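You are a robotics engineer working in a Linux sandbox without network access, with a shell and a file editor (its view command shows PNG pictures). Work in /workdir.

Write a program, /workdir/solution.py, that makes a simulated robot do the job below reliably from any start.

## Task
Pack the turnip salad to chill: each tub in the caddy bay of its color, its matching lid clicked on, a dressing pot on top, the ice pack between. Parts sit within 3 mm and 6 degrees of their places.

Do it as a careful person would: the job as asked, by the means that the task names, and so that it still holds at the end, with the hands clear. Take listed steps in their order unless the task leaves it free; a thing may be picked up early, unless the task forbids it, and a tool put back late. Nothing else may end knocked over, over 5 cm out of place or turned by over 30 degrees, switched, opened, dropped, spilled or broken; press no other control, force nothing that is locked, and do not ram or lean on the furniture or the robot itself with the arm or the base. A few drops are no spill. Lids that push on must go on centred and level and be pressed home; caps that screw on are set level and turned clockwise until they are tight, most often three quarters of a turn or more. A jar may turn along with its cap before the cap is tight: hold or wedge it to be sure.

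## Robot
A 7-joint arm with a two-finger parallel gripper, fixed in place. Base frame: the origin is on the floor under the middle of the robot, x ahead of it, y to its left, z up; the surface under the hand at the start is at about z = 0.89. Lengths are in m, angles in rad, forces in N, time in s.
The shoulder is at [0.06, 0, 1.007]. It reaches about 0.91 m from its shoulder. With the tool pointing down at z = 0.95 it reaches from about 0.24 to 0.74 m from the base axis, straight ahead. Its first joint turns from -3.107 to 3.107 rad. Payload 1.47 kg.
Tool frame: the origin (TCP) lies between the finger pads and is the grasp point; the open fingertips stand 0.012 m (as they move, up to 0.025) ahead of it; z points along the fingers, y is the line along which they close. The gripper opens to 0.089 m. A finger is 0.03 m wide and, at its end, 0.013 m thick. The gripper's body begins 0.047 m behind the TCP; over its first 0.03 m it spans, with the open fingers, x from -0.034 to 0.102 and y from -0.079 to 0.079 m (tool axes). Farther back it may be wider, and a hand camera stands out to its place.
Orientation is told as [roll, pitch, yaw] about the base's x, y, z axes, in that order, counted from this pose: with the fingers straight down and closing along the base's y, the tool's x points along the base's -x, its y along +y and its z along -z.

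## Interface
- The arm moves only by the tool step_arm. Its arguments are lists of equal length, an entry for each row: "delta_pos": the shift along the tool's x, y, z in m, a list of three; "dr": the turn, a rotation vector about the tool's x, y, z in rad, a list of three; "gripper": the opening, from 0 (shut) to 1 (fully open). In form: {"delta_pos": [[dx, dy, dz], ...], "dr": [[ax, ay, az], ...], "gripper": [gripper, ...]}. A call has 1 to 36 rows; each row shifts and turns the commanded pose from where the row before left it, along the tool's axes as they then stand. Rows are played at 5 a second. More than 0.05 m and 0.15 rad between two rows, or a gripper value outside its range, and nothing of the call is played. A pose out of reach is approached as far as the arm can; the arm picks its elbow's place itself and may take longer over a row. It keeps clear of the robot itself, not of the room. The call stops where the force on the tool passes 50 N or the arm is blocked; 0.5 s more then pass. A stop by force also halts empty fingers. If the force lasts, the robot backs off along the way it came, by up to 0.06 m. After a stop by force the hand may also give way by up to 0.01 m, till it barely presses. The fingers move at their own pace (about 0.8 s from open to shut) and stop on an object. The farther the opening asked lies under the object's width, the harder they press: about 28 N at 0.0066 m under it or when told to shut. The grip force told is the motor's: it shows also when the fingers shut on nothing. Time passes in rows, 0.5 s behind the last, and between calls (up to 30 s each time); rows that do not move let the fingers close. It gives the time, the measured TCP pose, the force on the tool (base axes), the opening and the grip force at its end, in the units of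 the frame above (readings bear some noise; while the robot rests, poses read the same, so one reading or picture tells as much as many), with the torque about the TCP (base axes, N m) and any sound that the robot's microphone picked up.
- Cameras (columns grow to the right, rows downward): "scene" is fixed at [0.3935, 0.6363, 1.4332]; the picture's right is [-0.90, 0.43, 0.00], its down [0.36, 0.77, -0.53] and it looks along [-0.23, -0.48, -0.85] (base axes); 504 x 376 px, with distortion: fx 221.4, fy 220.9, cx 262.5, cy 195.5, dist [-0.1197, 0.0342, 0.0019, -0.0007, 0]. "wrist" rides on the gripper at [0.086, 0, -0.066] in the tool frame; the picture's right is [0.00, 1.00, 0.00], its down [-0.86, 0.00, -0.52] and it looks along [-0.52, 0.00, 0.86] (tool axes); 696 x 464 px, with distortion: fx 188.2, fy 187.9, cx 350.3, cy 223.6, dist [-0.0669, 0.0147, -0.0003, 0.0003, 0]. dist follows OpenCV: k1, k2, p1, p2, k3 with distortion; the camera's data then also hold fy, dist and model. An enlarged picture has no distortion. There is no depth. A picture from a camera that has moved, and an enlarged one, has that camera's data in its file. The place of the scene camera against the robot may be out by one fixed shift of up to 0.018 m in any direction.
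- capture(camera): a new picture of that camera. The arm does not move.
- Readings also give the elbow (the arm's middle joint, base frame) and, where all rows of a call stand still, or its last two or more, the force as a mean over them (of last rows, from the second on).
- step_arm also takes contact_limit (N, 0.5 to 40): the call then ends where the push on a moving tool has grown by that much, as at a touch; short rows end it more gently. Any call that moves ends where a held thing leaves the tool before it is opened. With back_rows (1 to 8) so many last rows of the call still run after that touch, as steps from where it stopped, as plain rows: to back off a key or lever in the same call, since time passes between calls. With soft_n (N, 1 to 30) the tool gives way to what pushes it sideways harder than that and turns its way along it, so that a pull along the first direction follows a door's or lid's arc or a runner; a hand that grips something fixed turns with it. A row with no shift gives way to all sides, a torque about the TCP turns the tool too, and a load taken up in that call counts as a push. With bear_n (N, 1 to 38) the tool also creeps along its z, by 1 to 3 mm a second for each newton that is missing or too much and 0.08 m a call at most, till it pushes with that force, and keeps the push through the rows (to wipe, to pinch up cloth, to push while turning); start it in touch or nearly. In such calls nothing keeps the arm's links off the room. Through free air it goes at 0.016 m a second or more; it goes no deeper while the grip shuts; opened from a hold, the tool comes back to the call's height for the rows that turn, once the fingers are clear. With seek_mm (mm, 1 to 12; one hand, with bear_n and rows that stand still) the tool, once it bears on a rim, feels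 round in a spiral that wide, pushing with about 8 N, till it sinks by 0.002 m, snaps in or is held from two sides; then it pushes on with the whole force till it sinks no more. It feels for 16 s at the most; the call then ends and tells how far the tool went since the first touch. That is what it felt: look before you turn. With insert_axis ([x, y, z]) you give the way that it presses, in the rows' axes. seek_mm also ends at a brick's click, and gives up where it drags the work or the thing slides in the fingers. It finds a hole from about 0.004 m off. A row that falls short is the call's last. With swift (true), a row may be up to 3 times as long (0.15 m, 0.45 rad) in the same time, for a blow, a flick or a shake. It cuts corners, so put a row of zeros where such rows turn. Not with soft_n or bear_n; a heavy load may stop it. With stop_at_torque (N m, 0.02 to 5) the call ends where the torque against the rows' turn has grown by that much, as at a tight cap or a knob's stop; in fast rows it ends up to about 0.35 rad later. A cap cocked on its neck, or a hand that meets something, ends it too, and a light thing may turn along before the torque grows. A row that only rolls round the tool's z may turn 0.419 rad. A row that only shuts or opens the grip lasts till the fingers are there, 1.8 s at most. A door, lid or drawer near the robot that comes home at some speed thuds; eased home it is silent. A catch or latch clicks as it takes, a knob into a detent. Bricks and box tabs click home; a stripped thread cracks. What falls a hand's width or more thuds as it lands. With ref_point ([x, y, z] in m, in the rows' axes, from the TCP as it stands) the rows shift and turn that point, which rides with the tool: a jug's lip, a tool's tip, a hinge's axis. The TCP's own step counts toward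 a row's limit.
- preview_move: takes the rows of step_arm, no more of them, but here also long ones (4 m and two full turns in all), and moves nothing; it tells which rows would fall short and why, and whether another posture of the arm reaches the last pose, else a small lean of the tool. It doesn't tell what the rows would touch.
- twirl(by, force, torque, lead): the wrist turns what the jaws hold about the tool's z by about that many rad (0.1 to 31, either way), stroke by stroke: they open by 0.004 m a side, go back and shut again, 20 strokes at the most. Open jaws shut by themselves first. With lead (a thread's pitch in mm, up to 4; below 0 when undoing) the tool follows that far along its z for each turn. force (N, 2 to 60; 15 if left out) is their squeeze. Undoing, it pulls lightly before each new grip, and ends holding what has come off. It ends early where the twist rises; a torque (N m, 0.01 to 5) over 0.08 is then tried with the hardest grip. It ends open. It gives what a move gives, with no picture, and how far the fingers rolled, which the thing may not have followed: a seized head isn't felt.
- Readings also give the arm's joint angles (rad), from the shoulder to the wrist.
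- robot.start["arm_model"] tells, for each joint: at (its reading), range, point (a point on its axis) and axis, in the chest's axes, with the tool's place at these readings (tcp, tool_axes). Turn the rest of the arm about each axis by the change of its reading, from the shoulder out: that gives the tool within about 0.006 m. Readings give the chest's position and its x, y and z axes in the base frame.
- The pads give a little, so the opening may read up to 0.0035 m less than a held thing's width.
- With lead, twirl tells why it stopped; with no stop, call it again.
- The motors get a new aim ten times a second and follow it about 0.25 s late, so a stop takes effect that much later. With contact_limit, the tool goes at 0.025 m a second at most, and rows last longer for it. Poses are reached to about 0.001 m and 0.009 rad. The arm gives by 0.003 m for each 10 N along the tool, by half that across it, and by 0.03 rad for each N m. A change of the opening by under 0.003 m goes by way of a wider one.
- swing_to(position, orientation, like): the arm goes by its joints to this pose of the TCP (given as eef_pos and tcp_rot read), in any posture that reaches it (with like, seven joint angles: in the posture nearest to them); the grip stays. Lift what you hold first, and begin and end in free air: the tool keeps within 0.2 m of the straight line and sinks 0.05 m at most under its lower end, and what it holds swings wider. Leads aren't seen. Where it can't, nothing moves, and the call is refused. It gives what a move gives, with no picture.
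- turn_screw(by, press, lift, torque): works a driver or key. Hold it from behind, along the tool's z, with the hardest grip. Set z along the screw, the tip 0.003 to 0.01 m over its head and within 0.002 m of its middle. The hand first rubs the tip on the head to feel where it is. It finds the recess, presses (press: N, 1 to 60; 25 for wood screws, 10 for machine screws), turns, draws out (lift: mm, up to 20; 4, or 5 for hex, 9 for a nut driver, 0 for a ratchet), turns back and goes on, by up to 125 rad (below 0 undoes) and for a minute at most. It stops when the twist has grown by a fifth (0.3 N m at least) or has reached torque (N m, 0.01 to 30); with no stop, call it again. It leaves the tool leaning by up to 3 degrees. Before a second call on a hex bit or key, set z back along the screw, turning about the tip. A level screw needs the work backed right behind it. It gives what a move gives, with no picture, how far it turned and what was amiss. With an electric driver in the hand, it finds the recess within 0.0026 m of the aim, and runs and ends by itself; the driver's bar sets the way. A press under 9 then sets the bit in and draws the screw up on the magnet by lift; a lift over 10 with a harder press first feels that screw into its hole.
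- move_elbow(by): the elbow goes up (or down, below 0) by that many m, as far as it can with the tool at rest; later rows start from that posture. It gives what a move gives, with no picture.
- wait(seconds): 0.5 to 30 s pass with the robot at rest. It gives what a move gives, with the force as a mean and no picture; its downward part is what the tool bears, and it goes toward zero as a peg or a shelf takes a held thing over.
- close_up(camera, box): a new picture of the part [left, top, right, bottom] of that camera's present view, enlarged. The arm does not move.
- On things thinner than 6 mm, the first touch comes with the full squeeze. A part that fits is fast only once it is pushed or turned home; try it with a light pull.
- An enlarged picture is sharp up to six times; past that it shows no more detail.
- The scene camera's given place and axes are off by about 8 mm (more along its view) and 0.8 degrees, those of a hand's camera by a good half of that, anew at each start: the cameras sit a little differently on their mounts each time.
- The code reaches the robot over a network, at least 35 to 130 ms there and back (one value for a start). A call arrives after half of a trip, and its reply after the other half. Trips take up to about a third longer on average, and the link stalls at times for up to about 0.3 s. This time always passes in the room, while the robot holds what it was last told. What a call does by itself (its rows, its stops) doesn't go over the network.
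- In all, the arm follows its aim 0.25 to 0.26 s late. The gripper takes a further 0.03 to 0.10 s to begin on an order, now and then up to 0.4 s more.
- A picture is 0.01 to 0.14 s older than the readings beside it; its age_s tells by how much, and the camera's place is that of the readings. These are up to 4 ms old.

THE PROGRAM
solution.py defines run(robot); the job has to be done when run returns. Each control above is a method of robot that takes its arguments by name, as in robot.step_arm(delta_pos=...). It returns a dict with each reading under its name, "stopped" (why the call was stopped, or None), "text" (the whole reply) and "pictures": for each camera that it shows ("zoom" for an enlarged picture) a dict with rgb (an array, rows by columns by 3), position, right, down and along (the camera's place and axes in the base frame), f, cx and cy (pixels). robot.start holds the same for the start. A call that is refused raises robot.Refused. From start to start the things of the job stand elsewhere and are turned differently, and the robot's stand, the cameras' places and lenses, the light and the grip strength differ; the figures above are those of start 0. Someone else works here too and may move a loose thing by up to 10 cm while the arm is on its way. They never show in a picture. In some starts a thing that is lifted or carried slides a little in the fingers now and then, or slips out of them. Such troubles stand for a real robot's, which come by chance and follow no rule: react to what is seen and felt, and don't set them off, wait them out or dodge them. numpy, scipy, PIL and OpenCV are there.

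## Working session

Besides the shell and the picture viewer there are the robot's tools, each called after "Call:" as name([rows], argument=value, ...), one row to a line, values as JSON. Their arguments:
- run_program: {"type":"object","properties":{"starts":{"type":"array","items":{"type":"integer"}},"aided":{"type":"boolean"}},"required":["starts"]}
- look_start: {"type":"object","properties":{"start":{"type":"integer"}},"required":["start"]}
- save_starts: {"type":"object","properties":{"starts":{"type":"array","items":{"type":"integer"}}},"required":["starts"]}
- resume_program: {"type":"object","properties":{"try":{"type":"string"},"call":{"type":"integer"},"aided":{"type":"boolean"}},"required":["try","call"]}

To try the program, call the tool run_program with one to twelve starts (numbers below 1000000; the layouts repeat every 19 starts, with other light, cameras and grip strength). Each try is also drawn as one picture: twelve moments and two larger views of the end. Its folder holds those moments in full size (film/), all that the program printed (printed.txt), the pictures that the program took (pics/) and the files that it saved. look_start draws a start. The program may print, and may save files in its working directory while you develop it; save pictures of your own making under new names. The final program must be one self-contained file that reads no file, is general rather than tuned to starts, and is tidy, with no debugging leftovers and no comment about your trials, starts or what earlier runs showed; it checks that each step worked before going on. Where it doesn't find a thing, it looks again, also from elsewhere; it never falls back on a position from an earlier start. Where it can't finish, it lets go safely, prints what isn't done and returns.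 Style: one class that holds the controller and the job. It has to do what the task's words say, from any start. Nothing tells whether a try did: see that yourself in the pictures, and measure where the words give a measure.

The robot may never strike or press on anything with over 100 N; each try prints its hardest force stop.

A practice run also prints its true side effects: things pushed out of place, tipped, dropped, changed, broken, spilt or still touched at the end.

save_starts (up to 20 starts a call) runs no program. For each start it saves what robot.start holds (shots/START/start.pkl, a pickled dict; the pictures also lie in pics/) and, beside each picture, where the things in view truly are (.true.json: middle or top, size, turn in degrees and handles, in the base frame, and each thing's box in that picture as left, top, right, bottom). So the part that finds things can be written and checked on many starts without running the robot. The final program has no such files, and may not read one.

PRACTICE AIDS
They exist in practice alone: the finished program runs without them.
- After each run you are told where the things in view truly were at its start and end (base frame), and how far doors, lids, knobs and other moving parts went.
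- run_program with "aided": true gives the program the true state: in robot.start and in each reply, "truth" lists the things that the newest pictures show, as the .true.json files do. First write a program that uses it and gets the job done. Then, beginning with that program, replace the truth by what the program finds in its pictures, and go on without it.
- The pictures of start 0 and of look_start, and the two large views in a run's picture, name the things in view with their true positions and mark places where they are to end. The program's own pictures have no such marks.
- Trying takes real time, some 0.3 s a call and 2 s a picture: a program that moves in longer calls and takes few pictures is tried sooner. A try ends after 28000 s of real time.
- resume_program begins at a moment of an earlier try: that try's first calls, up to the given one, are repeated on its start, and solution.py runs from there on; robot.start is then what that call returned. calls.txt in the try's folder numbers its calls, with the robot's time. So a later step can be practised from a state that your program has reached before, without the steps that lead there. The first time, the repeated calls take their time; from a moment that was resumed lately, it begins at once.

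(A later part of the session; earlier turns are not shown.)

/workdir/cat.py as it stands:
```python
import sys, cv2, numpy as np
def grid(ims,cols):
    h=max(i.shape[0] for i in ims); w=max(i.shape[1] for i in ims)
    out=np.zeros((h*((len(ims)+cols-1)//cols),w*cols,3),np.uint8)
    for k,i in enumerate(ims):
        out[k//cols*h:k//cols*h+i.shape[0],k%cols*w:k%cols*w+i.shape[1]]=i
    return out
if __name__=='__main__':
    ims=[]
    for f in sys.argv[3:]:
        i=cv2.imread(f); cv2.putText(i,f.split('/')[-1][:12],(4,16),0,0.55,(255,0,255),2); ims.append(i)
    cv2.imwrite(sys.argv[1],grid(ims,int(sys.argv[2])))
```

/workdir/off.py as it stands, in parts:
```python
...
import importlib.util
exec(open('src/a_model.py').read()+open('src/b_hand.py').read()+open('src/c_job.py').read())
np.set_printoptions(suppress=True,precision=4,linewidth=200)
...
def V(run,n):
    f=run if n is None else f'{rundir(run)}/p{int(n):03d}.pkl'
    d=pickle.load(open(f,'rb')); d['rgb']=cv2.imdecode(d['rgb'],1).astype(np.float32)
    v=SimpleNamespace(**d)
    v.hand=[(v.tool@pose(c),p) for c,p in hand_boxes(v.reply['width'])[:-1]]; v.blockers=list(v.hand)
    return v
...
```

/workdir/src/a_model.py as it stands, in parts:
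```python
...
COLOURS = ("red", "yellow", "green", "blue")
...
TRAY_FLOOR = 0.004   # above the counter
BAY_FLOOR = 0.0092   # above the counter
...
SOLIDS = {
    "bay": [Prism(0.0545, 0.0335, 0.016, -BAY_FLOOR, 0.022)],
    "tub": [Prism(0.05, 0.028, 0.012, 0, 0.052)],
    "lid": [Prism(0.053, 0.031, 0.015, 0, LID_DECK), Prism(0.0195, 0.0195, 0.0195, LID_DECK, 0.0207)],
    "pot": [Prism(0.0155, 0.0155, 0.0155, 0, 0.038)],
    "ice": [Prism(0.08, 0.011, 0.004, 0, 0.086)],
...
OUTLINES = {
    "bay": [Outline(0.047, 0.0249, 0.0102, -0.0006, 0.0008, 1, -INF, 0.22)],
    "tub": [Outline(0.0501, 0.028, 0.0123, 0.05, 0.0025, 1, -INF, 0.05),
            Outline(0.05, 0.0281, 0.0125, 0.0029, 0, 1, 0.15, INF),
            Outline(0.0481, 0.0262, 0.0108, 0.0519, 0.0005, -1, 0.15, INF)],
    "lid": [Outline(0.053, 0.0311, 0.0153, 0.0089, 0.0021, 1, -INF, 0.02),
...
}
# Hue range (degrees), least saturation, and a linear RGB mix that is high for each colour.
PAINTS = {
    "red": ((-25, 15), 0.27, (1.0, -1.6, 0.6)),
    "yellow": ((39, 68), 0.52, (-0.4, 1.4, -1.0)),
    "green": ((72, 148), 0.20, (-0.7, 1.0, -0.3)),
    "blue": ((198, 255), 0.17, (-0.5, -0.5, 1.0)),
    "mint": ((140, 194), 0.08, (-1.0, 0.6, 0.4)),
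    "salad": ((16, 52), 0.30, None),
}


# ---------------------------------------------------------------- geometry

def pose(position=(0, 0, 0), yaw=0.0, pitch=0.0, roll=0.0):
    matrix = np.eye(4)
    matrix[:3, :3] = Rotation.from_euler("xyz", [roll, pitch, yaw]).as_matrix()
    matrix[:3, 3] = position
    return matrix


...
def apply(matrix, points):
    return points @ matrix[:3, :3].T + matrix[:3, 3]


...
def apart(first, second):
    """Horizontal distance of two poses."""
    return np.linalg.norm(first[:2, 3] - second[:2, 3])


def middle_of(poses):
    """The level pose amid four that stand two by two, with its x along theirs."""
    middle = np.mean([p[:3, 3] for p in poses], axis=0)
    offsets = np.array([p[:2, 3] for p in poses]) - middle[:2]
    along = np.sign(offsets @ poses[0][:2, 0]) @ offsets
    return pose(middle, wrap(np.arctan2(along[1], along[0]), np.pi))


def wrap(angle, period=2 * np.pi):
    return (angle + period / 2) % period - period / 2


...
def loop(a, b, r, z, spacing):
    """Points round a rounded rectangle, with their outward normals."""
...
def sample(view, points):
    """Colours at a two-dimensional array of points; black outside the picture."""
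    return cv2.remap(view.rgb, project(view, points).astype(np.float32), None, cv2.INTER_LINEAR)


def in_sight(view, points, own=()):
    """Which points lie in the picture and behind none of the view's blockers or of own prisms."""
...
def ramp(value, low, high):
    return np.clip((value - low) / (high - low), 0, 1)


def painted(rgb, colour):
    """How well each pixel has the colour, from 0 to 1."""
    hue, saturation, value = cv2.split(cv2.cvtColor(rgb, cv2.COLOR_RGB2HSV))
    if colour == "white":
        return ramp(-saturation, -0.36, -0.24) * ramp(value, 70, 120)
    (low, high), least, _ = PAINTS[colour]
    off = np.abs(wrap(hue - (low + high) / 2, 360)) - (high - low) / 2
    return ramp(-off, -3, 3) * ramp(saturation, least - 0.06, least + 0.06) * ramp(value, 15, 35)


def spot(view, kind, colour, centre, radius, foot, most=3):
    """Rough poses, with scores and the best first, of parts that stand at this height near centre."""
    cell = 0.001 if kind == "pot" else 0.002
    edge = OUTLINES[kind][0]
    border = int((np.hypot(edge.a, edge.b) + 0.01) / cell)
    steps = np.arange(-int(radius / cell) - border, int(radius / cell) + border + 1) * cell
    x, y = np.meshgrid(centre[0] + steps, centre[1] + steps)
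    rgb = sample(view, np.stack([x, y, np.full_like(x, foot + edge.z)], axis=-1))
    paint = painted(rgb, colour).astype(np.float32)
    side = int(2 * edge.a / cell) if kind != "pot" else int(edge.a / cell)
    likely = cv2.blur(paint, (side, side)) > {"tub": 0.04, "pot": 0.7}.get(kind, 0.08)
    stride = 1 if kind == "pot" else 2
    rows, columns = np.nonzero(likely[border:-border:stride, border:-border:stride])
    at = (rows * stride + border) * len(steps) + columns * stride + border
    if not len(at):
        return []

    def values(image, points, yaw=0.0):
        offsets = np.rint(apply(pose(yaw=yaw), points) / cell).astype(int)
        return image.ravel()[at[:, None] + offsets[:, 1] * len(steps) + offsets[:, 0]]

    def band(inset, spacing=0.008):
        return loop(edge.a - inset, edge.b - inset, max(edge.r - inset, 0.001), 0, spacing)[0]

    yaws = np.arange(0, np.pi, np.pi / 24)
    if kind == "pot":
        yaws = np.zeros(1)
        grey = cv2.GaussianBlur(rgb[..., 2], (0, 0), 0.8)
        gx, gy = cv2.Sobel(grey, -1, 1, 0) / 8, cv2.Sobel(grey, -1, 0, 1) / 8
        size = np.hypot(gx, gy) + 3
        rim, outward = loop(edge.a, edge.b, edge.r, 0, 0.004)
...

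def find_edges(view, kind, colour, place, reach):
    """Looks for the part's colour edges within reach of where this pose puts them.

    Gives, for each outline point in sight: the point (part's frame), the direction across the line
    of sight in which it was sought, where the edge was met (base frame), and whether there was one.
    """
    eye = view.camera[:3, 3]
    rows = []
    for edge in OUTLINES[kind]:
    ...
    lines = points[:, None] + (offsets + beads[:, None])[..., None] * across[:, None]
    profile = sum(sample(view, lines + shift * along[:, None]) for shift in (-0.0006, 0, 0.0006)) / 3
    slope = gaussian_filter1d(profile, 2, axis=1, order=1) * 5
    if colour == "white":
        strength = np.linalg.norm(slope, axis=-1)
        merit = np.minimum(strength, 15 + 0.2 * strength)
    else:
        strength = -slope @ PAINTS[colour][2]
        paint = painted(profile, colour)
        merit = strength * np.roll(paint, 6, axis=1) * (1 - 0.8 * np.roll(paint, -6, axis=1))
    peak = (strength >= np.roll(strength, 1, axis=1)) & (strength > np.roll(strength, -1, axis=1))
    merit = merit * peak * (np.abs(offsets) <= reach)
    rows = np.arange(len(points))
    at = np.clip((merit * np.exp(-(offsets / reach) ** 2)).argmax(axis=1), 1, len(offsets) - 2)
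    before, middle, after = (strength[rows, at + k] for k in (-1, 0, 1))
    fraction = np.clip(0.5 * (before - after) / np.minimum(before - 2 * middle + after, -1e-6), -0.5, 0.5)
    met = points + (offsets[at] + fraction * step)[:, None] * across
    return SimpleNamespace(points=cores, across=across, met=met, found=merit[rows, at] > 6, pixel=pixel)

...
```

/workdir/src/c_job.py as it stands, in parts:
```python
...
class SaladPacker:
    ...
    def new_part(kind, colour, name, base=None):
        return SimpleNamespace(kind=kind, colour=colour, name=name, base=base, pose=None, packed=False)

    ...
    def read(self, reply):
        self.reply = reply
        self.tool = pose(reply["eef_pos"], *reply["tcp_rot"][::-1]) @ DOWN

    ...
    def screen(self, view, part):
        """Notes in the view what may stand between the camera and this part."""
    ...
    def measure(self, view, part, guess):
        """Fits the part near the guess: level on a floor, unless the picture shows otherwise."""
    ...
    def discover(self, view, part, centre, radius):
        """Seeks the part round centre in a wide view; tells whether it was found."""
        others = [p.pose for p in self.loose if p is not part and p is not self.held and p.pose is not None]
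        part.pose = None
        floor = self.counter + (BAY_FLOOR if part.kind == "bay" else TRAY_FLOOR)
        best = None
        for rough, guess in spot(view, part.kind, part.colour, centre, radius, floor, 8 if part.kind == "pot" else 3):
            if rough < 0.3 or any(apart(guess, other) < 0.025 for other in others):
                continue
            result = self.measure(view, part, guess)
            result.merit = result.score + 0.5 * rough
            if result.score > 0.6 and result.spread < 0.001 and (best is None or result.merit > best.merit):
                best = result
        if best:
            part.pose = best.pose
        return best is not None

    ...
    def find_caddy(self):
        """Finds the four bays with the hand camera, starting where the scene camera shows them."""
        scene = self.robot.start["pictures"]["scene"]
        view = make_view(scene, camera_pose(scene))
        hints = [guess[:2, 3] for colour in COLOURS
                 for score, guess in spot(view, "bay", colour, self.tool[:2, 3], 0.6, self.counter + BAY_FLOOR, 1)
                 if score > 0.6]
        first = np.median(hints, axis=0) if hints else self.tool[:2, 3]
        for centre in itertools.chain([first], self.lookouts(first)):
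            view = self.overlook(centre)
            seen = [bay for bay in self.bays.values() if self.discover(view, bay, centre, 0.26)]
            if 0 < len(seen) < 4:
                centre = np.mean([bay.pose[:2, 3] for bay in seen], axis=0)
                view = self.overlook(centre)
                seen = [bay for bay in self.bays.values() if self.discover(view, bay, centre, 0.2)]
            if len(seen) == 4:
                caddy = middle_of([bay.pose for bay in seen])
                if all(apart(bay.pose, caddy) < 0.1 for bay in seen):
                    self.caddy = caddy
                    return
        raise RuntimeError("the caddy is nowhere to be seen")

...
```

View /workdir/v/a.png

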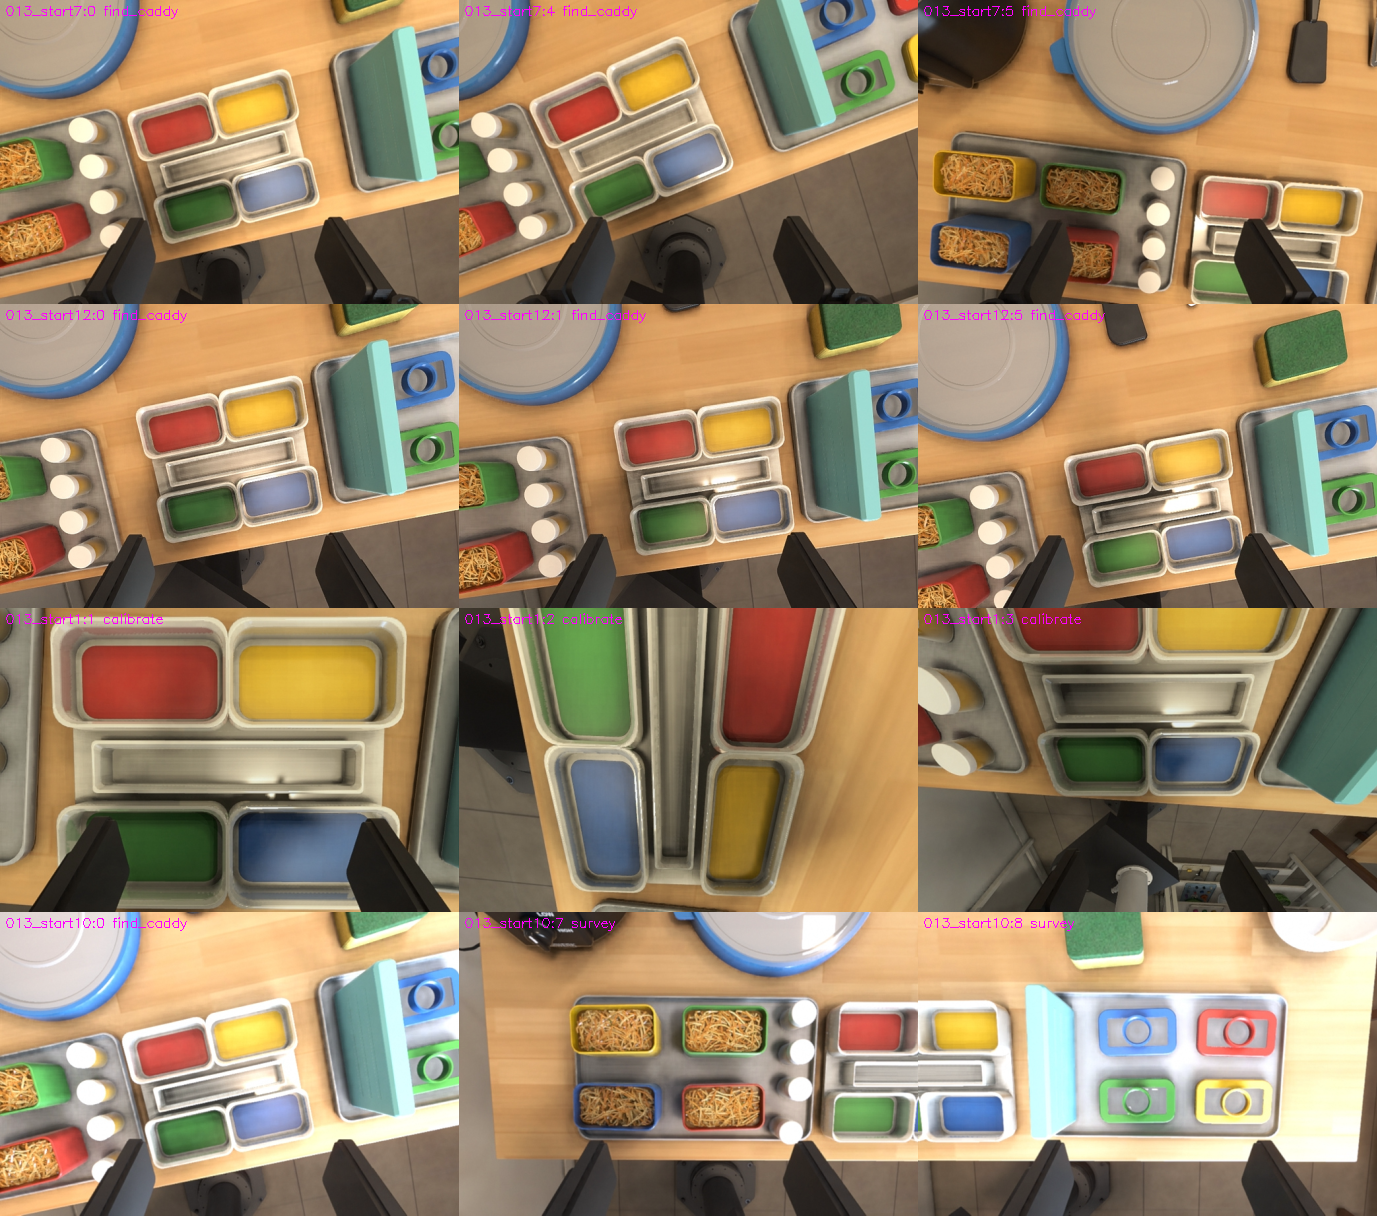

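```bash
cd /workdir; cat >> off.py <<'E'
NAMES={'tub':'%s salad tub','lid':'%s tub lid'}
def true_poses(v,kind,colour):
    h={'tub':0.026,'lid':0.0103,'pot':0.019,'ice':0.043,'bay':0}[kind]
    if kind=='pot': return [pose(np.array(t['centre'])-(0,0,h)) for t in v.pots_t]
    t=v.T.get({'tub':colour+' salad tub','lid':colour+' tub lid','ice':'ice pack','bay':'stoneware caddy'}[kind])
    if t is None: return []
    P=pose(np.array(t['centre'])-(0,0,h),np.radians(t['yaw']))
    if kind=='bay':
        a,b=dict(zip(COLOURS,[(-1,1),(1,1),(-1,-1),(1,-1)]))[colour]; P=P@pose((a*.0545,b*.058,-.006))
    return [P]
class Off(SaladPacker):
    def __init__(self,v,known=True):
        self.counter=v.counter; self.tool=v.tool; self.mount=v.mount; self.grip=v.grip; self.reply=v.reply
        self.bays = {c: self.new_part("bay", c, f"{c} bay") for c in COLOURS}
        self.tubs = {c: self.new_part("tub", c, f"{c} tub", self.bays[c]) for c in COLOURS}
        self.lids = {c: self.new_part("lid", c, f"{c} lid", self.tubs[c]) for c in COLOURS}
        self.pots = {c: self.new_part("pot", "white", f"pot for the {c} lid", self.lids[c]) for c in COLOURS}
        self.ice = self.new_part("ice", "mint", "ice pack")
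        self.loose = [*self.tubs.values(), *self.lids.values(), *self.pots.values(), self.ice]
        self.parts = [*self.bays.values(), *self.loose]; self.by={p.name:p for p in self.parts}
        self.held=self.by.get(v.held); self.shoulder=np.array([.06,0,1.007]); self.opening=v.reply['width']
        if known:
            for p in self.parts: p.pose=v.parts[p.name][2]; p.packed=v.parts[p.name][3]
        self.caddy=true_poses(v,'bay','red') and middle_of([true_poses(v,'bay',c)[0] for c in COLOURS])
        if isinstance(self.caddy,list): self.caddy=np.eye(4)
E
cat > t6.py <<'E'
from off import *
from multiprocessing import Pool
def work(f):
    v=V(f,None)
    if 'overlook' not in v.why: return []
    o=Off(v,False); out=[]
    centre=v.camera[:2,3]
    for p in (o.bays.values() if 'find_caddy' in v.why else [p for p in o.loose if p.kind!='pot' or p is o.pots['red']]):
        T=true_poses(v,p.kind,p.colour); floor=v.counter+(BAY_FLOOR if p.kind=='bay' else TRAY_FLOOR)
        vis=[in_sight(o.screen(v,p),apply(P,loop(*OUTLINES[p.kind][0][:4],.005)[0])).mean() for P in T]
        hit=set()
        for rough,g in spot(v,p.kind,p.colour,centre,.28,floor,8 if p.kind=='pot' else 3):
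            r=o.measure(v,p,g); d=[apart(P,r.pose) for P in T]; ok=bool(d) and min(d)<.016
            if ok: hit.add(int(np.argmin(d)))
            out.append((f[5:-4],p.kind,p.colour,ok,round(vis[np.argmin(d)],2) if ok else 0,round(float(rough),2),round(float(r.score),2),round(r.spread*1000,2),r.pose[:3,3].round(3).tolist()))
        for i,x in enumerate(vis):
            if i not in hit and x>.8: out.append((f[5:-4],p.kind,p.colour,True,round(x,2),0,0,0,T[i][:3,3].round(3).tolist()))
    return out
if __name__=='__main__':
    fs=[f for a in sys.argv[1:] for f in sorted(glob.glob(f'runs/{a}*/p0[01]*.pkl'))]
    R=sum(Pool(2).map(work,fs),[]); pickle.dump(R,open('v/t6.pkl','wb'))
    print('weak true'); 
    for r in R:
        if r[3] and r[4]>.8 and (r[5]<.4 or r[6]<.7 or r[7]>1): print(*r)
    print('strong false')
    for r in R:
        if not r[3] and r[5]>.25 and r[6]>.45: print(*r)
    print(sum(r[3] and r[4]>.8 for r in R),'true')
E
time python3 t6.py 012 013
```

```text
weak true
012_start0/p000 bay yellow True 1.0 0.54 0.44 2.34 [0.435, 0.294, 0.898]
012_start0/p000 bay green True 1.0 0.6 0.48 2.6 [0.276, 0.294, 0.896]
012_start0/p007 tub green True 1.0 0.19 0.51 0.15 [0.194, 0.507, 0.893]
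012_start0/p007 tub green True 1.0 0.15 0.52 0.15 [0.194, 0.505, 0.893]
013_start1/p000 bay red True 1.0 0.6 0.54 1.55 [0.432, 0.434, 0.899]
013_start1/p000 bay yellow True 1.0 0.6 0.54 1.85 [0.515, 0.362, 0.899]
013_start1/p000 bay green True 1.0 0.59 0.39 1.46 [0.35, 0.352, 0.899]
013_start1/p006 lid green True 0.95 0.59 0.67 0.34 [0.605, 0.136, 0.89]
013_start1/p006 ice mint True 1.0 0.58 0.66 1.22 [0.576, 0.253, 0.894]
013_start1/p007 tub red True 1.0 0.16 0.61 0.17 [0.215, 0.519, 0.894]
013_start1/p007 tub blue True 1.0 0.98 0.67 0.16 [0.123, 0.611, 0.894]
013_start1/p007 tub blue True 1.0 0.21 0.23 2.27 [0.114, 0.62, 0.89]
013_start1/p007 pot white True 1.0 0.86 0.9 4.01 [0.331, 0.499, 0.89]
013_start1/p007 pot white True 1.0 0.85 0.78 3.24 [0.365, 0.534, 0.889]
013_start10/p000 bay red True 1.0 0.6 0.58 1.42 [0.537, 0.408, 0.899]
013_start10/p000 bay yellow True 1.0 0.58 0.54 1.56 [0.622, 0.323, 0.899]
013_start10/p000 bay yellow True 1.0 0.56 0.52 1.34 [0.611, 0.335, 0.899]
013_start10/p000 bay green True 1.0 0.6 0.55 1.96 [0.452, 0.327, 0.899]
013_start10/p000 bay blue True 1.0 0.59 0.54 1.53 [0.53, 0.248, 0.899]
013_start10/p007 tub green True 1.0 0.18 1.0 0.17 [0.387, 0.548, 0.894]
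013_start10/p007 tub blue True 1.0 0.21 0.41 3.54 [0.218, 0.585, 0.899]
013_start10/p007 pot white True 1.0 0.88 0.8 5.01 [0.442, 0.462, 0.887]
013_start10/p008 lid yellow True 1.0 0 0 0 [0.805, 0.005, 0.894]
013_start10/p009 tub red True 1.0 0.17 0.39 4.03 [0.311, 0.494, 0.894]
013_start10/p009 tub yellow True 1.0 0.92 0.57 0.18 [0.294, 0.641, 0.894]
013_start10/p009 tub green True 1.0 0.85 0.62 0.24 [0.387, 0.549, 0.894]
013_start10/p009 tub green True 1.0 0.18 0.56 1.62 [0.39, 0.55, 0.893]
013_start10/p009 tub blue True 1.0 0.15 0.52 2.0 [0.239, 0.565, 0.898]
013_start10/p010 lid yellow True 1.0 0 0 0 [0.805, 0.005, 0.894]
013_start10/p011 tub blue True 0.82 0.2 0.49 2.01 [0.225, 0.578, 0.894]
013_start10/p011 tub blue True 0.82 0.19 0.45 2.35 [0.237, 0.566, 0.894]
013_start10/p012 lid yellow True 0.91 0 0 0 [0.805, 0.005, 0.894]
013_start10/p012 ice mint True 1.0 0.75 0.26 0.28 [0.675, 0.206, 0.89]
013_start10/p015 tub red True 1.0 0.17 0.46 0.5 [0.33, 0.476, 0.894]
013_start10/p015 tub red True 1.0 0.17 0.54 1.4 [0.313, 0.492, 0.894]
013_start10/p015 tub blue True 0.84 0.22 0.64 0.7 [0.228, 0.577, 0.894]
013_start10/p015 tub blue True 0.84 0.17 0.62 1.36 [0.232, 0.573, 0.894]
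013_start10/p017 tub blue True 1.0 0.2 0.57 1.0 [0.227, 0.578, 0.894]
013_start12/p000 bay red True 1.0 0.58 0.54 1.66 [0.406, 0.327, 0.899]
013_start12/p000 bay yellow True 1.0 0.47 0.5 1.46 [0.496, 0.241, 0.899]
013_start12/p000 bay yellow True 1.0 0.44 0.47 1.46 [0.479, 0.256, 0.899]
013_start12/p000 bay green True 1.0 0.59 0.48 1.4 [0.338, 0.231, 0.899]
013_start12/p000 bay blue True 1.0 0 0 0 [0.411, 0.163, 0.899]
013_start12/p001 bay red True 1.0 0.57 0.52 1.27 [0.405, 0.327, 0.899]
013_start12/p001 bay yellow True 1.0 0.44 0.5 1.13 [0.481, 0.254, 0.899]
013_start12/p001 bay yellow True 1.0 0.44 0.5 1.65 [0.498, 0.238, 0.899]
013_start12/p001 bay blue True 1.0 0.57 0.59 3.24 [0.41, 0.161, 0.897]
013_start12/p005 bay red True 1.0 0.59 0.52 1.48 [0.404, 0.328, 0.899]
013_start12/p005 bay red True 1.0 0.55 0.51 1.18 [0.418, 0.314, 0.899]
013_start12/p005 bay yellow True 1.0 0.41 0.48 1.43 [0.5, 0.236, 0.899]
013_start12/p005 bay yellow True 1.0 0.4 0.48 1.25 [0.482, 0.253, 0.899]
013_start12/p005 bay green True 1.0 0.59 0.4 1.84 [0.327, 0.241, 0.899]
013_start12/p005 bay blue True 1.0 0.49 0.39 3.66 [0.421, 0.153, 0.899]
013_start12/p011 lid green True 0.97 0.59 0.65 0.34 [0.577, 0.031, 0.894]
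013_start12/p012 tub red True 1.0 0.18 0.52 3.74 [0.131, 0.422, 0.894]
013_start12/p012 tub blue True 0.97 0.2 0.94 0.18 [0.053, 0.519, 0.894]
013_start12/p012 tub blue True 0.97 0.17 0.26 2.71 [0.064, 0.508, 0.894]
013_start7/p000 bay red True 1.0 0.56 0.48 2.23 [0.495, 0.378, 0.896]
013_start7/p000 bay blue True 1.0 0 0 0 [0.503, 0.208, 0.899]
013_start7/p001 bay red True 1.0 0.59 0.39 1.1 [0.498, 0.375, 0.899]
013_start7/p001 bay yellow True 1.0 0.47 0.46 3.51 [0.574, 0.305, 0.898]
013_start7/p001 bay green True 1.0 0.56 0.33 0.98 [0.418, 0.291, 0.899]
013_start7/p001 bay blue True 1.0 0.49 0.71 3.69 [0.508, 0.207, 0.896]
013_start7/p004 bay red True 1.0 0.98 1.0 1.02 [0.506, 0.367, 0.895]
013_start7/p004 bay yellow True 1.0 0.5 0.34 2.38 [0.573, 0.301, 0.899]
013_start7/p004 bay blue True 1.0 0.68 0.68 0.37 [0.508, 0.207, 0.895]
013_start7/p004 bay blue True 1.0 0.53 0.29 2.31 [0.497, 0.216, 0.899]
013_start7/p005 bay red True 1.0 0.54 0.48 1.41 [0.498, 0.376, 0.899]
013_start7/p005 bay yellow True 1.0 0.71 0.96 2.4 [0.588, 0.294, 0.893]
013_start7/p006 bay yellow True 1.0 0.47 0.49 3.75 [0.575, 0.304, 0.899]
013_start7/p006 bay blue True 1.0 0.7 0.68 2.07 [0.508, 0.207, 0.894]
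013_start7/p007 bay red True 0.95 0.56 0.57 2.28 [0.493, 0.377, 0.899]
013_start7/p007 bay red True 0.95 0.55 0.59 1.38 [0.513, 0.358, 0.899]
013_start7/p007 bay yellow True 1.0 0.51 0.58 3.13 [0.574, 0.302, 0.894]
013_start7/p007 bay blue True 1.0 0.57 0.59 4.81 [0.499, 0.214, 0.899]
013_start7/p007 bay blue True 1.0 0.56 0.51 0.79 [0.513, 0.201, 0.899]
013_start7/p010 bay green True 0.98 0.84 0.91 3.07 [0.43, 0.284, 0.892]
013_start7/p011 bay green True 0.88 0 0 0 [0.424, 0.283, 0.899]
013_start7/p012 bay red True 1.0 1.0 0.99 1.14 [0.506, 0.367, 0.895]
013_start7/p012 bay green True 1.0 0.56 0.58 1.49 [0.417, 0.29, 0.895]
013_start7/p012 bay blue True 1.0 0.67 0.69 0.41 [0.507, 0.206, 0.895]
013_start7/p012 bay blue True 1.0 0.53 0.35 2.15 [0.499, 0.214, 0.899]
013_start7/p018 ice mint True 1.0 0.75 0.67 0.95 [0.664, 0.159, 0.894]
013_start7/p019 tub green True 1.0 0.2 0.35 4.16 [0.343, 0.522, 0.894]
013_start7/p019 tub green True 1.0 0.15 0.35 3.61 [0.36, 0.505, 0.894]
013_start7/p019 tub blue True 1.0 0.21 0.33 0.21 [0.187, 0.546, 0.894]
013_start7/p019 pot white True 1.0 0.83 0.93 3.46 [0.369, 0.397, 0.889]
013_start7/p019 pot white True 1.0 0.71 0.9 4.99 [0.339, 0.361, 0.887]
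strong false
012_start0/p000 bay red False 0 0.57 0.46 3.76 [0.387, 0.346, 0.899]
012_start0/p000 bay yellow False 0 0.56 0.48 1.87 [0.459, 0.267, 0.897]
012_start0/p006 ice mint False 0 0.62 0.64 8.13 [0.529, 0.157, 0.892]
012_start0/p006 ice mint False 0 0.56 0.69 8.17 [0.496, 0.119, 0.892]
012_start0/p008 pot white False 0 0.57 0.98 3.04 [0.61, 0.103, 0.887]
012_start0/p008 pot white False 0 0.56 0.71 1.42 [0.708, 0.026, 0.898]
012_start0/p008 pot white False 0 0.53 0.56 0.23 [0.556, 0.039, 0.889]
012_start0/p008 pot white False 0 0.5 0.6 0.3 [0.648, -0.041, 0.893]
012_start0/p008 ice mint False 0 0.48 0.76 1.91 [0.493, 0.117, 0.893]
013_start1/p000 bay yellow False 0 0.56 0.54 0.33 [0.528, 0.351, 0.899]
013_start1/p006 pot white False 0 0.49 0.51 0.34 [0.652, 0.215, 0.894]
013_start1/p006 pot white False 0 0.46 0.71 2.72 [0.593, 0.151, 0.892]
013_start1/p006 pot white False 0 0.44 0.48 0.24 [0.474, 0.311, 0.89]
013_start1/p008 pot white False 0 0.63 0.75 0.2 [0.669, 0.2, 0.89]
013_start1/p008 pot white False 0 0.57 0.56 0.21 [0.757, 0.098, 0.89]
013_start1/p008 pot white False 0 0.55 0.89 0.2 [0.696, 0.05, 0.89]
013_start1/p008 pot white False 0 0.51 0.69 1.73 [0.611, 0.139, 0.892]
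013_start1/p008 ice mint False 0 0.49 0.74 2.47 [0.582, 0.256, 0.894]
013_start10/p000 bay red False 0 0.63 0.53 0.37 [0.329, 0.448, 0.899]
013_start10/p000 bay blue False 0 0.56 0.49 1.22 [0.543, 0.236, 0.899]
013_start10/p006 pot white False 0 0.52 0.57 0.36 [0.697, 0.118, 0.894]
013_start10/p006 pot white False 0 0.5 0.48 0.37 [0.76, 0.179, 0.894]
013_start10/p008 pot white False 0 0.63 0.49 0.24 [0.711, 0.106, 0.89]
013_start10/p008 pot white False 0 0.63 0.9 2.24 [0.777, 0.161, 0.887]
013_start10/p008 pot white False 0 0.61 0.64 0.28 [0.801, 0.015, 0.89]
013_start10/p008 pot white False 0 0.57 0.61 0.28 [0.862, 0.076, 0.89]
013_start10/p009 pot white False 0 0.59 0.48 0.33 [0.372, 0.424, 0.894]
013_start10/p010 pot white False 0 0.57 0.55 0.39 [0.796, 0.007, 0.89]
013_start10/p010 pot white False 0 0.54 0.78 1.52 [0.711, 0.093, 0.891]
013_start10/p010 pot white False 0 0.52 0.62 0.3 [0.77, 0.156, 0.894]
013_start10/p010 pot white False 0 0.5 0.54 2.21 [0.857, 0.074, 0.889]
013_start10/p010 ice mint False 0 0.46 0.59 2.81 [0.636, 0.167, 0.894]
013_start10/p012 lid red False 0 0.29 0.48 0.49 [0.895, 0.049, 0.894]
013_start10/p012 pot white False 0 0.63 0.54 0.35 [0.766, 0.173, 0.89]
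013_start10/p012 pot white False 0 0.6 0.7 0.29 [0.705, 0.112, 0.89]
013_start10/p012 pot white False 0 0.56 0.5 0.31 [0.795, 0.018, 0.89]
013_start10/p012 pot white False 0 0.52 0.56 0.36 [0.855, 0.082, 0.894]
013_start10/p016 pot white False 0 0.56 0.48 0.34 [0.746, 0.02, 0.894]
013_start10/p016 pot white False 0 0.56 0.65 5.85 [0.236, 0.023, 0.894]
013_start10/p016 pot white False 0 0.47 0.48 0.42 [0.793, -0.027, 0.894]
013_start10/p018 pot white False 0 0.44 0.53 0.36 [0.288, 0.36, 0.894]
013_start12/p000 bay red False 0 0.62 0.47 0.4 [0.139, 0.385, 0.899]
013_start12/p001 bay green False 0 0.61 0.46 7.51 [0.213, 0.457, 0.898]
013_start12/p003 bay green False 0 0.6 0.47 0.52 [0.677, 0.254, 0.899]
013_start12/p003 bay green False 0 0.56 0.46 1.01 [0.683, 0.209, 0.911]
013_start12/p004 bay green False 0 0.39 0.5 0.41 [0.158, 0.516, 0.899]
013_start12/p011 pot white False 0 0.53 0.61 1.43 [0.628, 0.104, 0.898]
013_start12/p011 pot white False 0 0.51 0.49 3.26 [0.561, 0.052, 0.9]
013_start12/p013 pot white False 0 0.61 0.86 1.66 [0.642, 0.095, 0.888]
013_start12/p013 pot white False 0 0.59 0.57 0.27 [0.582, 0.032, 0.89]
013_start12/p013 pot white False 0 0.57 0.69 0.23 [0.67, -0.053, 0.894]
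013_start12/p013 pot white False 0 0.55 0.75 0.29 [0.746, 0.009, 0.894]
013_start12/p013 pot white False 0 0.44 0.48 0.35 [0.876, 0.038, 0.894]
013_start7/p000 bay yellow False 0 0.49 0.46 3.0 [0.573, 0.306, 0.898]
013_start7/p000 bay yellow False 0 0.48 0.48 2.24 [0.599, 0.282, 0.896]
013_start7/p000 bay green False 0 0.57 0.46 2.72 [0.44, 0.269, 0.898]
013_start7/p001 bay red False 0 0.55 0.46 2.48 [0.52, 0.355, 0.896]
013_start7/p001 bay yellow False 0 0.49 0.48 1.44 [0.598, 0.283, 0.894]
013_start7/p002 bay red False 0 0.45 0.49 8.08 [0.49, 0.385, 0.897]
013_start7/p003 bay green False 0 0.48 0.47 0.42 [0.822, 0.238, 0.899]
013_start7/p004 bay green False 0 0.57 0.53 1.39 [0.412, 0.294, 0.894]
013_start7/p005 bay red False 0 0.55 0.48 2.53 [0.524, 0.352, 0.896]
013_start7/p005 bay yellow False 0 0.51 0.58 3.59 [0.599, 0.283, 0.895]
013_start7/p005 bay yellow False 0 0.43 0.49 4.88 [0.569, 0.311, 0.899]
013_start7/p006 bay red False 0 0.6 0.48 2.27 [0.518, 0.357, 0.897]
013_start7/p006 bay yellow False 0 0.47 0.55 3.14 [0.601, 0.281, 0.895]
013_start7/p006 bay blue False 0 0.56 0.51 4.57 [0.524, 0.193, 0.896]
013_start7/p007 bay green False 0 0.57 0.46 0.25 [0.784, 0.256, 0.899]
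013_start7/p008 bay yellow False 0 0.33 0.53 3.24 [0.264, 0.577, 0.899]
013_start7/p010 bay red False 0 0.33 0.61 0.24 [0.321, 0.45, 0.899]
013_start7/p010 bay green False 0 0.6 0.76 5.42 [0.443, 0.271, 0.896]
013_start7/p011 bay blue False 0 0.46 0.58 0.42 [0.474, 0.203, 0.899]
013_start7/p018 pot white False 0 0.45 0.6 4.66 [0.676, 0.067, 0.889]
013_start7/p018 ice mint False 0 0.73 0.67 8.14 [0.635, 0.128, 0.891]
013_start7/p019 pot white False 0 0.39 0.49 0.3 [0.32, 0.585, 0.89]
231 true
real	0m50.988s
user	1m30.318s
sys	0m2.659s
```

```bash
cd /workdir; cat > t7.py <<'E'
from off import *
def stats(v,kind,colour):
    o=Off(v,False); T=true_poses(v,kind,colour)
    if not T: return None
    P=T[0]; e=OUTLINES[kind][0]
    inset={'bay':.008,'lid':.006,'tub':.001,'ice':.007}[kind]; z={'bay':0,'lid':.0106,'tub':.052,'ice':.086}[kind]
    pts=apply(P,loop(e.a-inset,e.b-inset,max(e.r-inset,.001),z,.004)[0]); ok=in_sight(v,pts)
    if ok.mean()<.8: return None
    c=sample(v,pts[ok][None]); return cv2.cvtColor(c,cv2.COLOR_RGB2HSV)[0]
for run in sys.argv[1:]:
  for d in sorted(glob.glob(f'runs/{run}*')):
    R={}
    for f in sorted(glob.glob(d+'/p0[01]*.pkl')):
        v=V(f,None)
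        if 'overlook' not in v.why: continue
        for k,c in [(k,c) for k in ('bay','lid') for c in COLOURS]+[('ice','mint')]:
            h=stats(v,k,c)
            if h is not None: R.setdefault((k,c),[]).append(np.median(np.c_[wrap(h[:,0]-150,360)+150,h[:,1:]],axis=0))
    print(d,' '.join(f"{k[0][0]}{k[1][0]} h{np.min(x,0)[0]:.0f}-{np.max(x,0)[0]:.0f} s{np.min(x,0)[1]:.2f}" for k,x in sorted(R.items())))
E
python3 t7.py 012 013; python3 - <<'E'
import cv2,numpy as np
ims=[cv2.resize(cv2.imread(f'/workdir/shots/{n}/pics/000_wrist.png'),None,fx=.4,fy=.4,interpolation=cv2.INTER_AREA) for n in range(19)]
import sys; sys.path.insert(0,'/workdir')
from cat import grid
cv2.imwrite('/workdir/v/a.png',grid(ims,5))
E
```

```text
runs/012_start0 bb h214-222 s0.19 bg h101-104 s0.47 br h6-6 s0.68 by h42-44 s0.70 im h170-171 s0.30 lb h213-216 s0.51 lg h105-105 s0.47 lr h6-6 s0.72 ly h46-46 s0.75
runs/013_start1 bb h212-216 s0.20 bg h102-105 s0.51 br h8-8 s0.68 by h43-44 s0.71 im h163-166 s0.32 lb h162-213 s0.21 lg h96-108 s0.30 lr h7-7 s0.70 ly h45-45 s0.79
runs/013_start10 bb h218-229 s0.30 bg h101-114 s0.42 br h4-7 s0.58 by h44-46 s0.67 im h176-180 s0.14 lb h209-213 s0.40 lg h112-117 s0.43 lr h4-4 s0.57 ly h60-60 s0.21
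runs/013_start12 bb h215-236 s0.16 bg h97-105 s0.46 br h6-7 s0.67 by h39-41 s0.70 im h170-170 s0.28 lb h214-217 s0.49 lg h98-109 s0.47 lr h6-6 s0.69 ly h44-47 s0.68
runs/013_start7 bb h214-229 s0.14 bg h89-101 s0.45 br h7-12 s0.58 by h40-41 s0.73 im h126-163 s0.24 lb h215-215 s0.50 lg h98-104 s0.49 lr h6-7 s0.67 ly h46-52 s0.71
```

View /workdir/v/a.png

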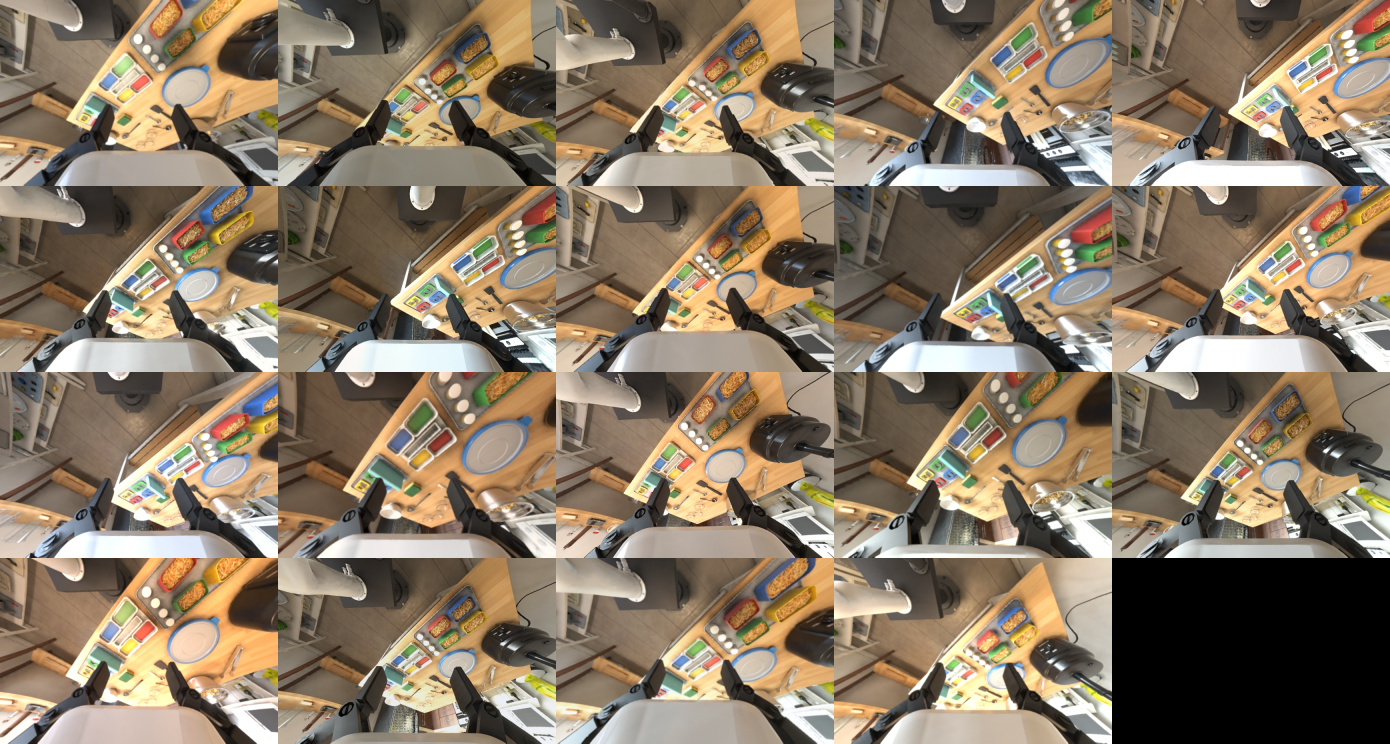

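```bash
cd /workdir; cp -r src src_v1; python3 - <<'E'
s=open('src/a_model.py').read()
old=s[s.index("# Hue range"):s.index("\n\n# ---------------------------------------------------------------- geometry")]
new='''# Hue range (degrees), least saturation, and a linear RGB mix that is high for each colour.
PAINTS = {
    "red": ((-25, 17), 0.2, (1.0, -1.6, 0.6)),
    "yellow": ((37, 70), 0.48, (-0.4, 1.4, -1.0)),
    "green": ((70, 150), 0.15, (-0.7, 1.0, -0.3)),
    "blue": ((195, 270), 0.1, (-0.5, -0.5, 1.0)),
    "mint": ((115, 196), 0.07, (-1.0, 0.6, 0.4)),
    "salad": ((16, 56), 0.28, None),
}
'''
s=s.replace(old,new)
old=s[s.index("def painted(rgb, colour):"):s.index("def find_edges(")]
new='''def painted(rgb, colour):
    """How well each pixel has the colour, from 0 to 1. Over-exposed pixels need less saturation."""
    hue, saturation, value = cv2.split(cv2.cvtColor(rgb, cv2.COLOR_RGB2HSV))
    if colour == "white":
        return ramp(-saturation, -0.36, -0.24) * ramp(value, 70, 120)
    (low, high), least, _ = PAINTS[colour]
    least = least * (1 - 0.8 * ramp(rgb[..., 1], 205, 250))
    off = np.abs(wrap(hue - (low + high) / 2, 360)) - (high - low) / 2
    return ramp(-off, -3, 3) * ramp(saturation / least, 0.8, 1.2) * ramp(value, 15, 35)


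def tint(rgb, colour):
    """How strongly each pixel leans to the colour, whatever its brightness."""
    return rgb @ np.float32(PAINTS[colour][2]) / (rgb.sum(axis=-1) + 30)


def fading(inner, outer):
    """How much a tint fades from inner to outer, from 0 (hardly) to 1 (by more than half)."""
    return ramp((inner - outer) / (np.maximum(inner, 0) + 0.015), 0.15, 0.55)


def spot(view, kind, colour, centre, radius, foot):
    """Rough poses, with scores and the best first, of parts that stand at this height near centre."""
    cell = 0.001 if kind == "pot" else 0.002
    edge = OUTLINES[kind][0]
    border = int((np.hypot(edge.a, edge.b) + 0.01) / cell)
    steps = np.arange(-int(radius / cell) - border, int(radius / cell) + border + 1) * cell
    x, y = np.meshgrid(centre[0] + steps, centre[1] + steps)
    rgb = sample(view, np.stack([x, y, np.full_like(x, foot + edge.z)], axis=-1))
    paint = painted(rgb, colour).astype(np.float32)
    side = int(2 * edge.a / cell) if kind != "pot" else int(edge.a / cell)
    likely = cv2.blur(paint, (side, side)) > {"tub": 0.04, "pot": 0.7}.get(kind, 0.08)
    stride = 1 if kind == "pot" else 2
    rows, columns = np.nonzero(likely[border:-border:stride, border:-border:stride])
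    at = (rows * stride + border) * len(steps) + columns * stride + border
    if not len(at):
        return []

    def values(image, points, yaw=0.0):
        offsets = np.rint(apply(pose(yaw=yaw), points) / cell).astype(int)
        return image.ravel()[at[:, None] + offsets[:, 1] * len(steps) + offsets[:, 0]]

    rim, outward = loop(edge.a, edge.b, edge.r, 0, 0.004 if kind == "pot" else 0.008)

    def band(inset):
        return rim - inset * outward

    yaws = np.arange(0, np.pi, np.pi / 24)
    if kind == "pot":
        yaws = np.zeros(1)
        grey = cv2.GaussianBlur(rgb[..., 2], (0, 0), 0.8)
        gx, gy = cv2.Sobel(grey, -1, 1, 0) / 8, cv2.Sobel(grey, -1, 0, 1) / 8
        size = np.hypot(gx, gy) + 3
        step = values(gx / size, rim) * outward[:, 0] + values(gy / size, rim) * outward[:, 1]
        even = values(paint * 3 / size, np.vstack([band(0.005), band(0.011)])).mean(axis=1)
        scores = [np.abs(step).mean(axis=1) * np.sqrt(even)]
    elif kind == "tub":
        wide = cv2.dilate(paint, np.ones((3, 3)))
        salad = painted(rgb, "salad") * (1 - 0.7 * paint)
        scores = [values(wide, band(0.002), yaw).mean(axis=1) ** 2 * values(salad, band(0.016), yaw).mean(axis=1)
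                  * (1 - 0.5 * values(paint, band(-0.006), yaw).mean(axis=1)) for yaw in yaws]
    else:
        tints, scores = tint(rgb, colour), []
        for yaw in yaws:
            inner = values(tints, band(0.005), yaw)
            score = (values(paint, band(0.005), yaw) * fading(inner, values(tints, band(-0.005), yaw))).mean(axis=1)
            if kind == "lid":
                ends = np.abs(rim[:, 0]) > 0.024
                score *= fading(inner[:, ends], values(tints, band(0.019)[ends], yaw)).mean(axis=1)
            else:
                score *= values(paint, rim[::2] * (0.6, 0.2, 0), yaw).mean(axis=1)
            scores.append(score)
    best, best_yaw = np.max(scores, axis=0), yaws[np.argmax(scores, axis=0)]
    x, y = x.ravel()[at], y.ravel()[at]
    found = []
    while len(found) < (10 if kind == "pot" else 3) and best.max() > 0.3:
        i = best.argmax()
        found.append((best[i], pose((x[i], y[i], foot), best_yaw[i])))
        best[np.hypot(x - x[i], y - y[i]) < max(0.025, 0.8 * edge.a)] = 0
    return found


'''
s=s.replace(old,new)
s=s.replace("""        paint = painted(profile, colour)
        merit = strength * np.roll(paint, 6, axis=1) * (1 - 0.8 * np.roll(paint, -6, axis=1))
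""","""        inner, outer = np.roll(profile, 6, axis=1), np.roll(profile, -6, axis=1)
        merit = strength * painted(inner, colour) * (0.2 + 0.8 * fading(tint(inner, colour), tint(outer, colour)))
""")
open('src/a_model.py','w').write(s)
s=open('src/c_job.py').read()
s=s.replace("spot(view, part.kind, part.colour, centre, radius, floor, 8 if part.kind == \"pot\" else 3)","spot(view, part.kind, part.colour, centre, radius, floor)")
s=s.replace("self.counter + BAY_FLOOR, 1)\n","self.counter + BAY_FLOOR)[:1]\n")
open('src/c_job.py','w').write(s)
E
cat > t6.py <<'E'
from off import *
from multiprocessing import Pool
def work(f):
    v=V(f,None)
    if 'overlook' not in v.why or not v.T: return []
    o=Off(v,False); out=[]
    centre=v.camera[:2,3]
    for p in (o.bays.values() if 'find_caddy' in v.why else [p for p in o.loose if p.kind!='pot' or p is o.pots['red']]):
        T=true_poses(v,p.kind,p.colour); floor=v.counter+(BAY_FLOOR if p.kind=='bay' else TRAY_FLOOR)
        vis=[in_sight(o.screen(v,p),apply(P,loop(*OUTLINES[p.kind][0][:4],.005)[0])).mean()*(np.linalg.norm(P[:2,3]-centre)<.2) for P in T]
        hit=set()
        for rough,g in spot(v,p.kind,p.colour,centre,.28,floor):
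            r=o.measure(v,p,g); d=[apart(P,r.pose) for P in T]; ok=bool(d) and min(d)<(.016 if p.kind!='ice' else .03)
            if ok and np.argmin(d) in hit: continue
            if ok: hit.add(int(np.argmin(d)))
            out.append((f[5:-4],p.kind,p.colour,ok,round(vis[np.argmin(d)],2) if ok else 0,round(float(rough),2),round(float(r.score),2),round(r.spread*1000,2),r.pose[:3,3].round(3).tolist()))
        for i,x in enumerate(vis):
            if i not in hit and x>.9: out.append((f[5:-4],p.kind,p.colour,True,round(x,2),0,0,0,T[i][:3,3].round(3).tolist()))
    return out
if __name__=='__main__':
    fs=[f for a in sys.argv[1:] for f in sorted(glob.glob(f'runs/{a}*/p0[01]*.pkl'))]
    R=sum(Pool(2).map(work,fs),[]); pickle.dump(R,open('v/t6.pkl','wb'))
    for k in SOLIDS:
        t=np.array([r[5:7] for r in R if r[1]==k and r[3] and r[4]>.9]); f=np.array([r[5:7] for r in R if r[1]==k and not r[3]]+[(0,0)])
        print(k,len(t),'true rough',np.percentile(t[:,0],[0,5,25,50]).round(2),'fit',np.percentile(t[:,1],[0,5,25,50]).round(2),'| false',len(f),np.sort(f.sum(1))[-4:].round(2))
    print('weak true'); 
    for r in sorted([r for r in R if r[3] and r[4]>.9],key=lambda r:r[5]+r[6])[:10]: print(*r)
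    print('strong false')
    for r in sorted([r for r in R if not r[3] and r[1]!='pot'],key=lambda r:-r[5]-r[6])[:8]: print(*r)
E
time python3 t6.py 012 013
```

```text
bay 47 true rough [0.74 0.78 0.94 1.  ] fit [0.78 0.79 0.96 0.99] | false 60 [1.1  1.33 1.45 1.57]
tub 26 true rough [0.8  0.82 0.92 0.97] fit [0.62 0.69 0.86 0.92] | false 15 [0.81 0.81 0.83 1.06]
lid 20 true rough [0.99 1.   1.   1.  ] fit [0.65 0.71 0.8  0.85] | false 29 [0.81 0.86 0.89 0.93]
pot 41 true rough [0.72 0.77 0.82 0.84] fit [0.75 0.78 0.83 0.91] | false 195 [1.4  1.47 1.52 1.56]
ice 8 true rough [0.45 0.51 0.62 0.64] fit [0.41 0.43 0.52 0.86] | false 3 [0.   0.62 0.65]
weak true
013_start10/p006 ice mint True 1.0 0.45 0.47 0.4 [0.666, 0.215, 0.89]
013_start10/p008 ice mint True 0.93 0.74 0.41 0.48 [0.696, 0.197, 0.894]
013_start10/p012 ice mint True 1.0 0.88 0.54 0.23 [0.676, 0.206, 0.89]
013_start12/p011 ice mint True 1.0 0.61 0.87 0.19 [0.538, 0.133, 0.894]
013_start7/p006 bay blue True 1.0 0.74 0.78 1.79 [0.508, 0.207, 0.894]
013_start1/p006 ice mint True 1.0 0.71 0.84 0.2 [0.566, 0.243, 0.894]
012_start0/p008 ice mint True 0.96 0.64 0.91 0.26 [0.51, 0.138, 0.893]
013_start10/p009 tub yellow True 1.0 0.93 0.62 0.18 [0.294, 0.641, 0.894]
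013_start7/p001 bay blue True 1.0 0.76 0.8 0.51 [0.508, 0.206, 0.895]
013_start7/p012 bay blue True 1.0 0.8 0.79 0.4 [0.507, 0.206, 0.895]
strong false
013_start7/p009 bay blue False 0 0.6 0.97 10.0 [0.528, -0.064, 0.899]
013_start12/p005 bay green False 0 0.57 0.88 0.37 [0.716, 0.213, 0.899]
013_start7/p006 bay green False 0 0.5 0.83 1.86 [0.734, 0.146, 0.899]
013_start7/p007 bay green False 0 0.65 0.45 0.88 [0.797, 0.24, 0.914]
013_start7/p003 bay green False 0 0.68 0.39 3.39 [0.814, 0.263, 0.899]
013_start12/p013 tub yellow False 0 0.3 0.76 1.23 [0.67, -0.052, 0.879]
013_start12/p000 bay green False 0 0.4 0.61 0.4 [0.238, 0.485, 0.899]
013_start12/p003 bay green False 0 0.55 0.46 1.01 [0.683, 0.209, 0.911]
real	0m28.524s
user	0m52.939s
sys	0m1.601s
```

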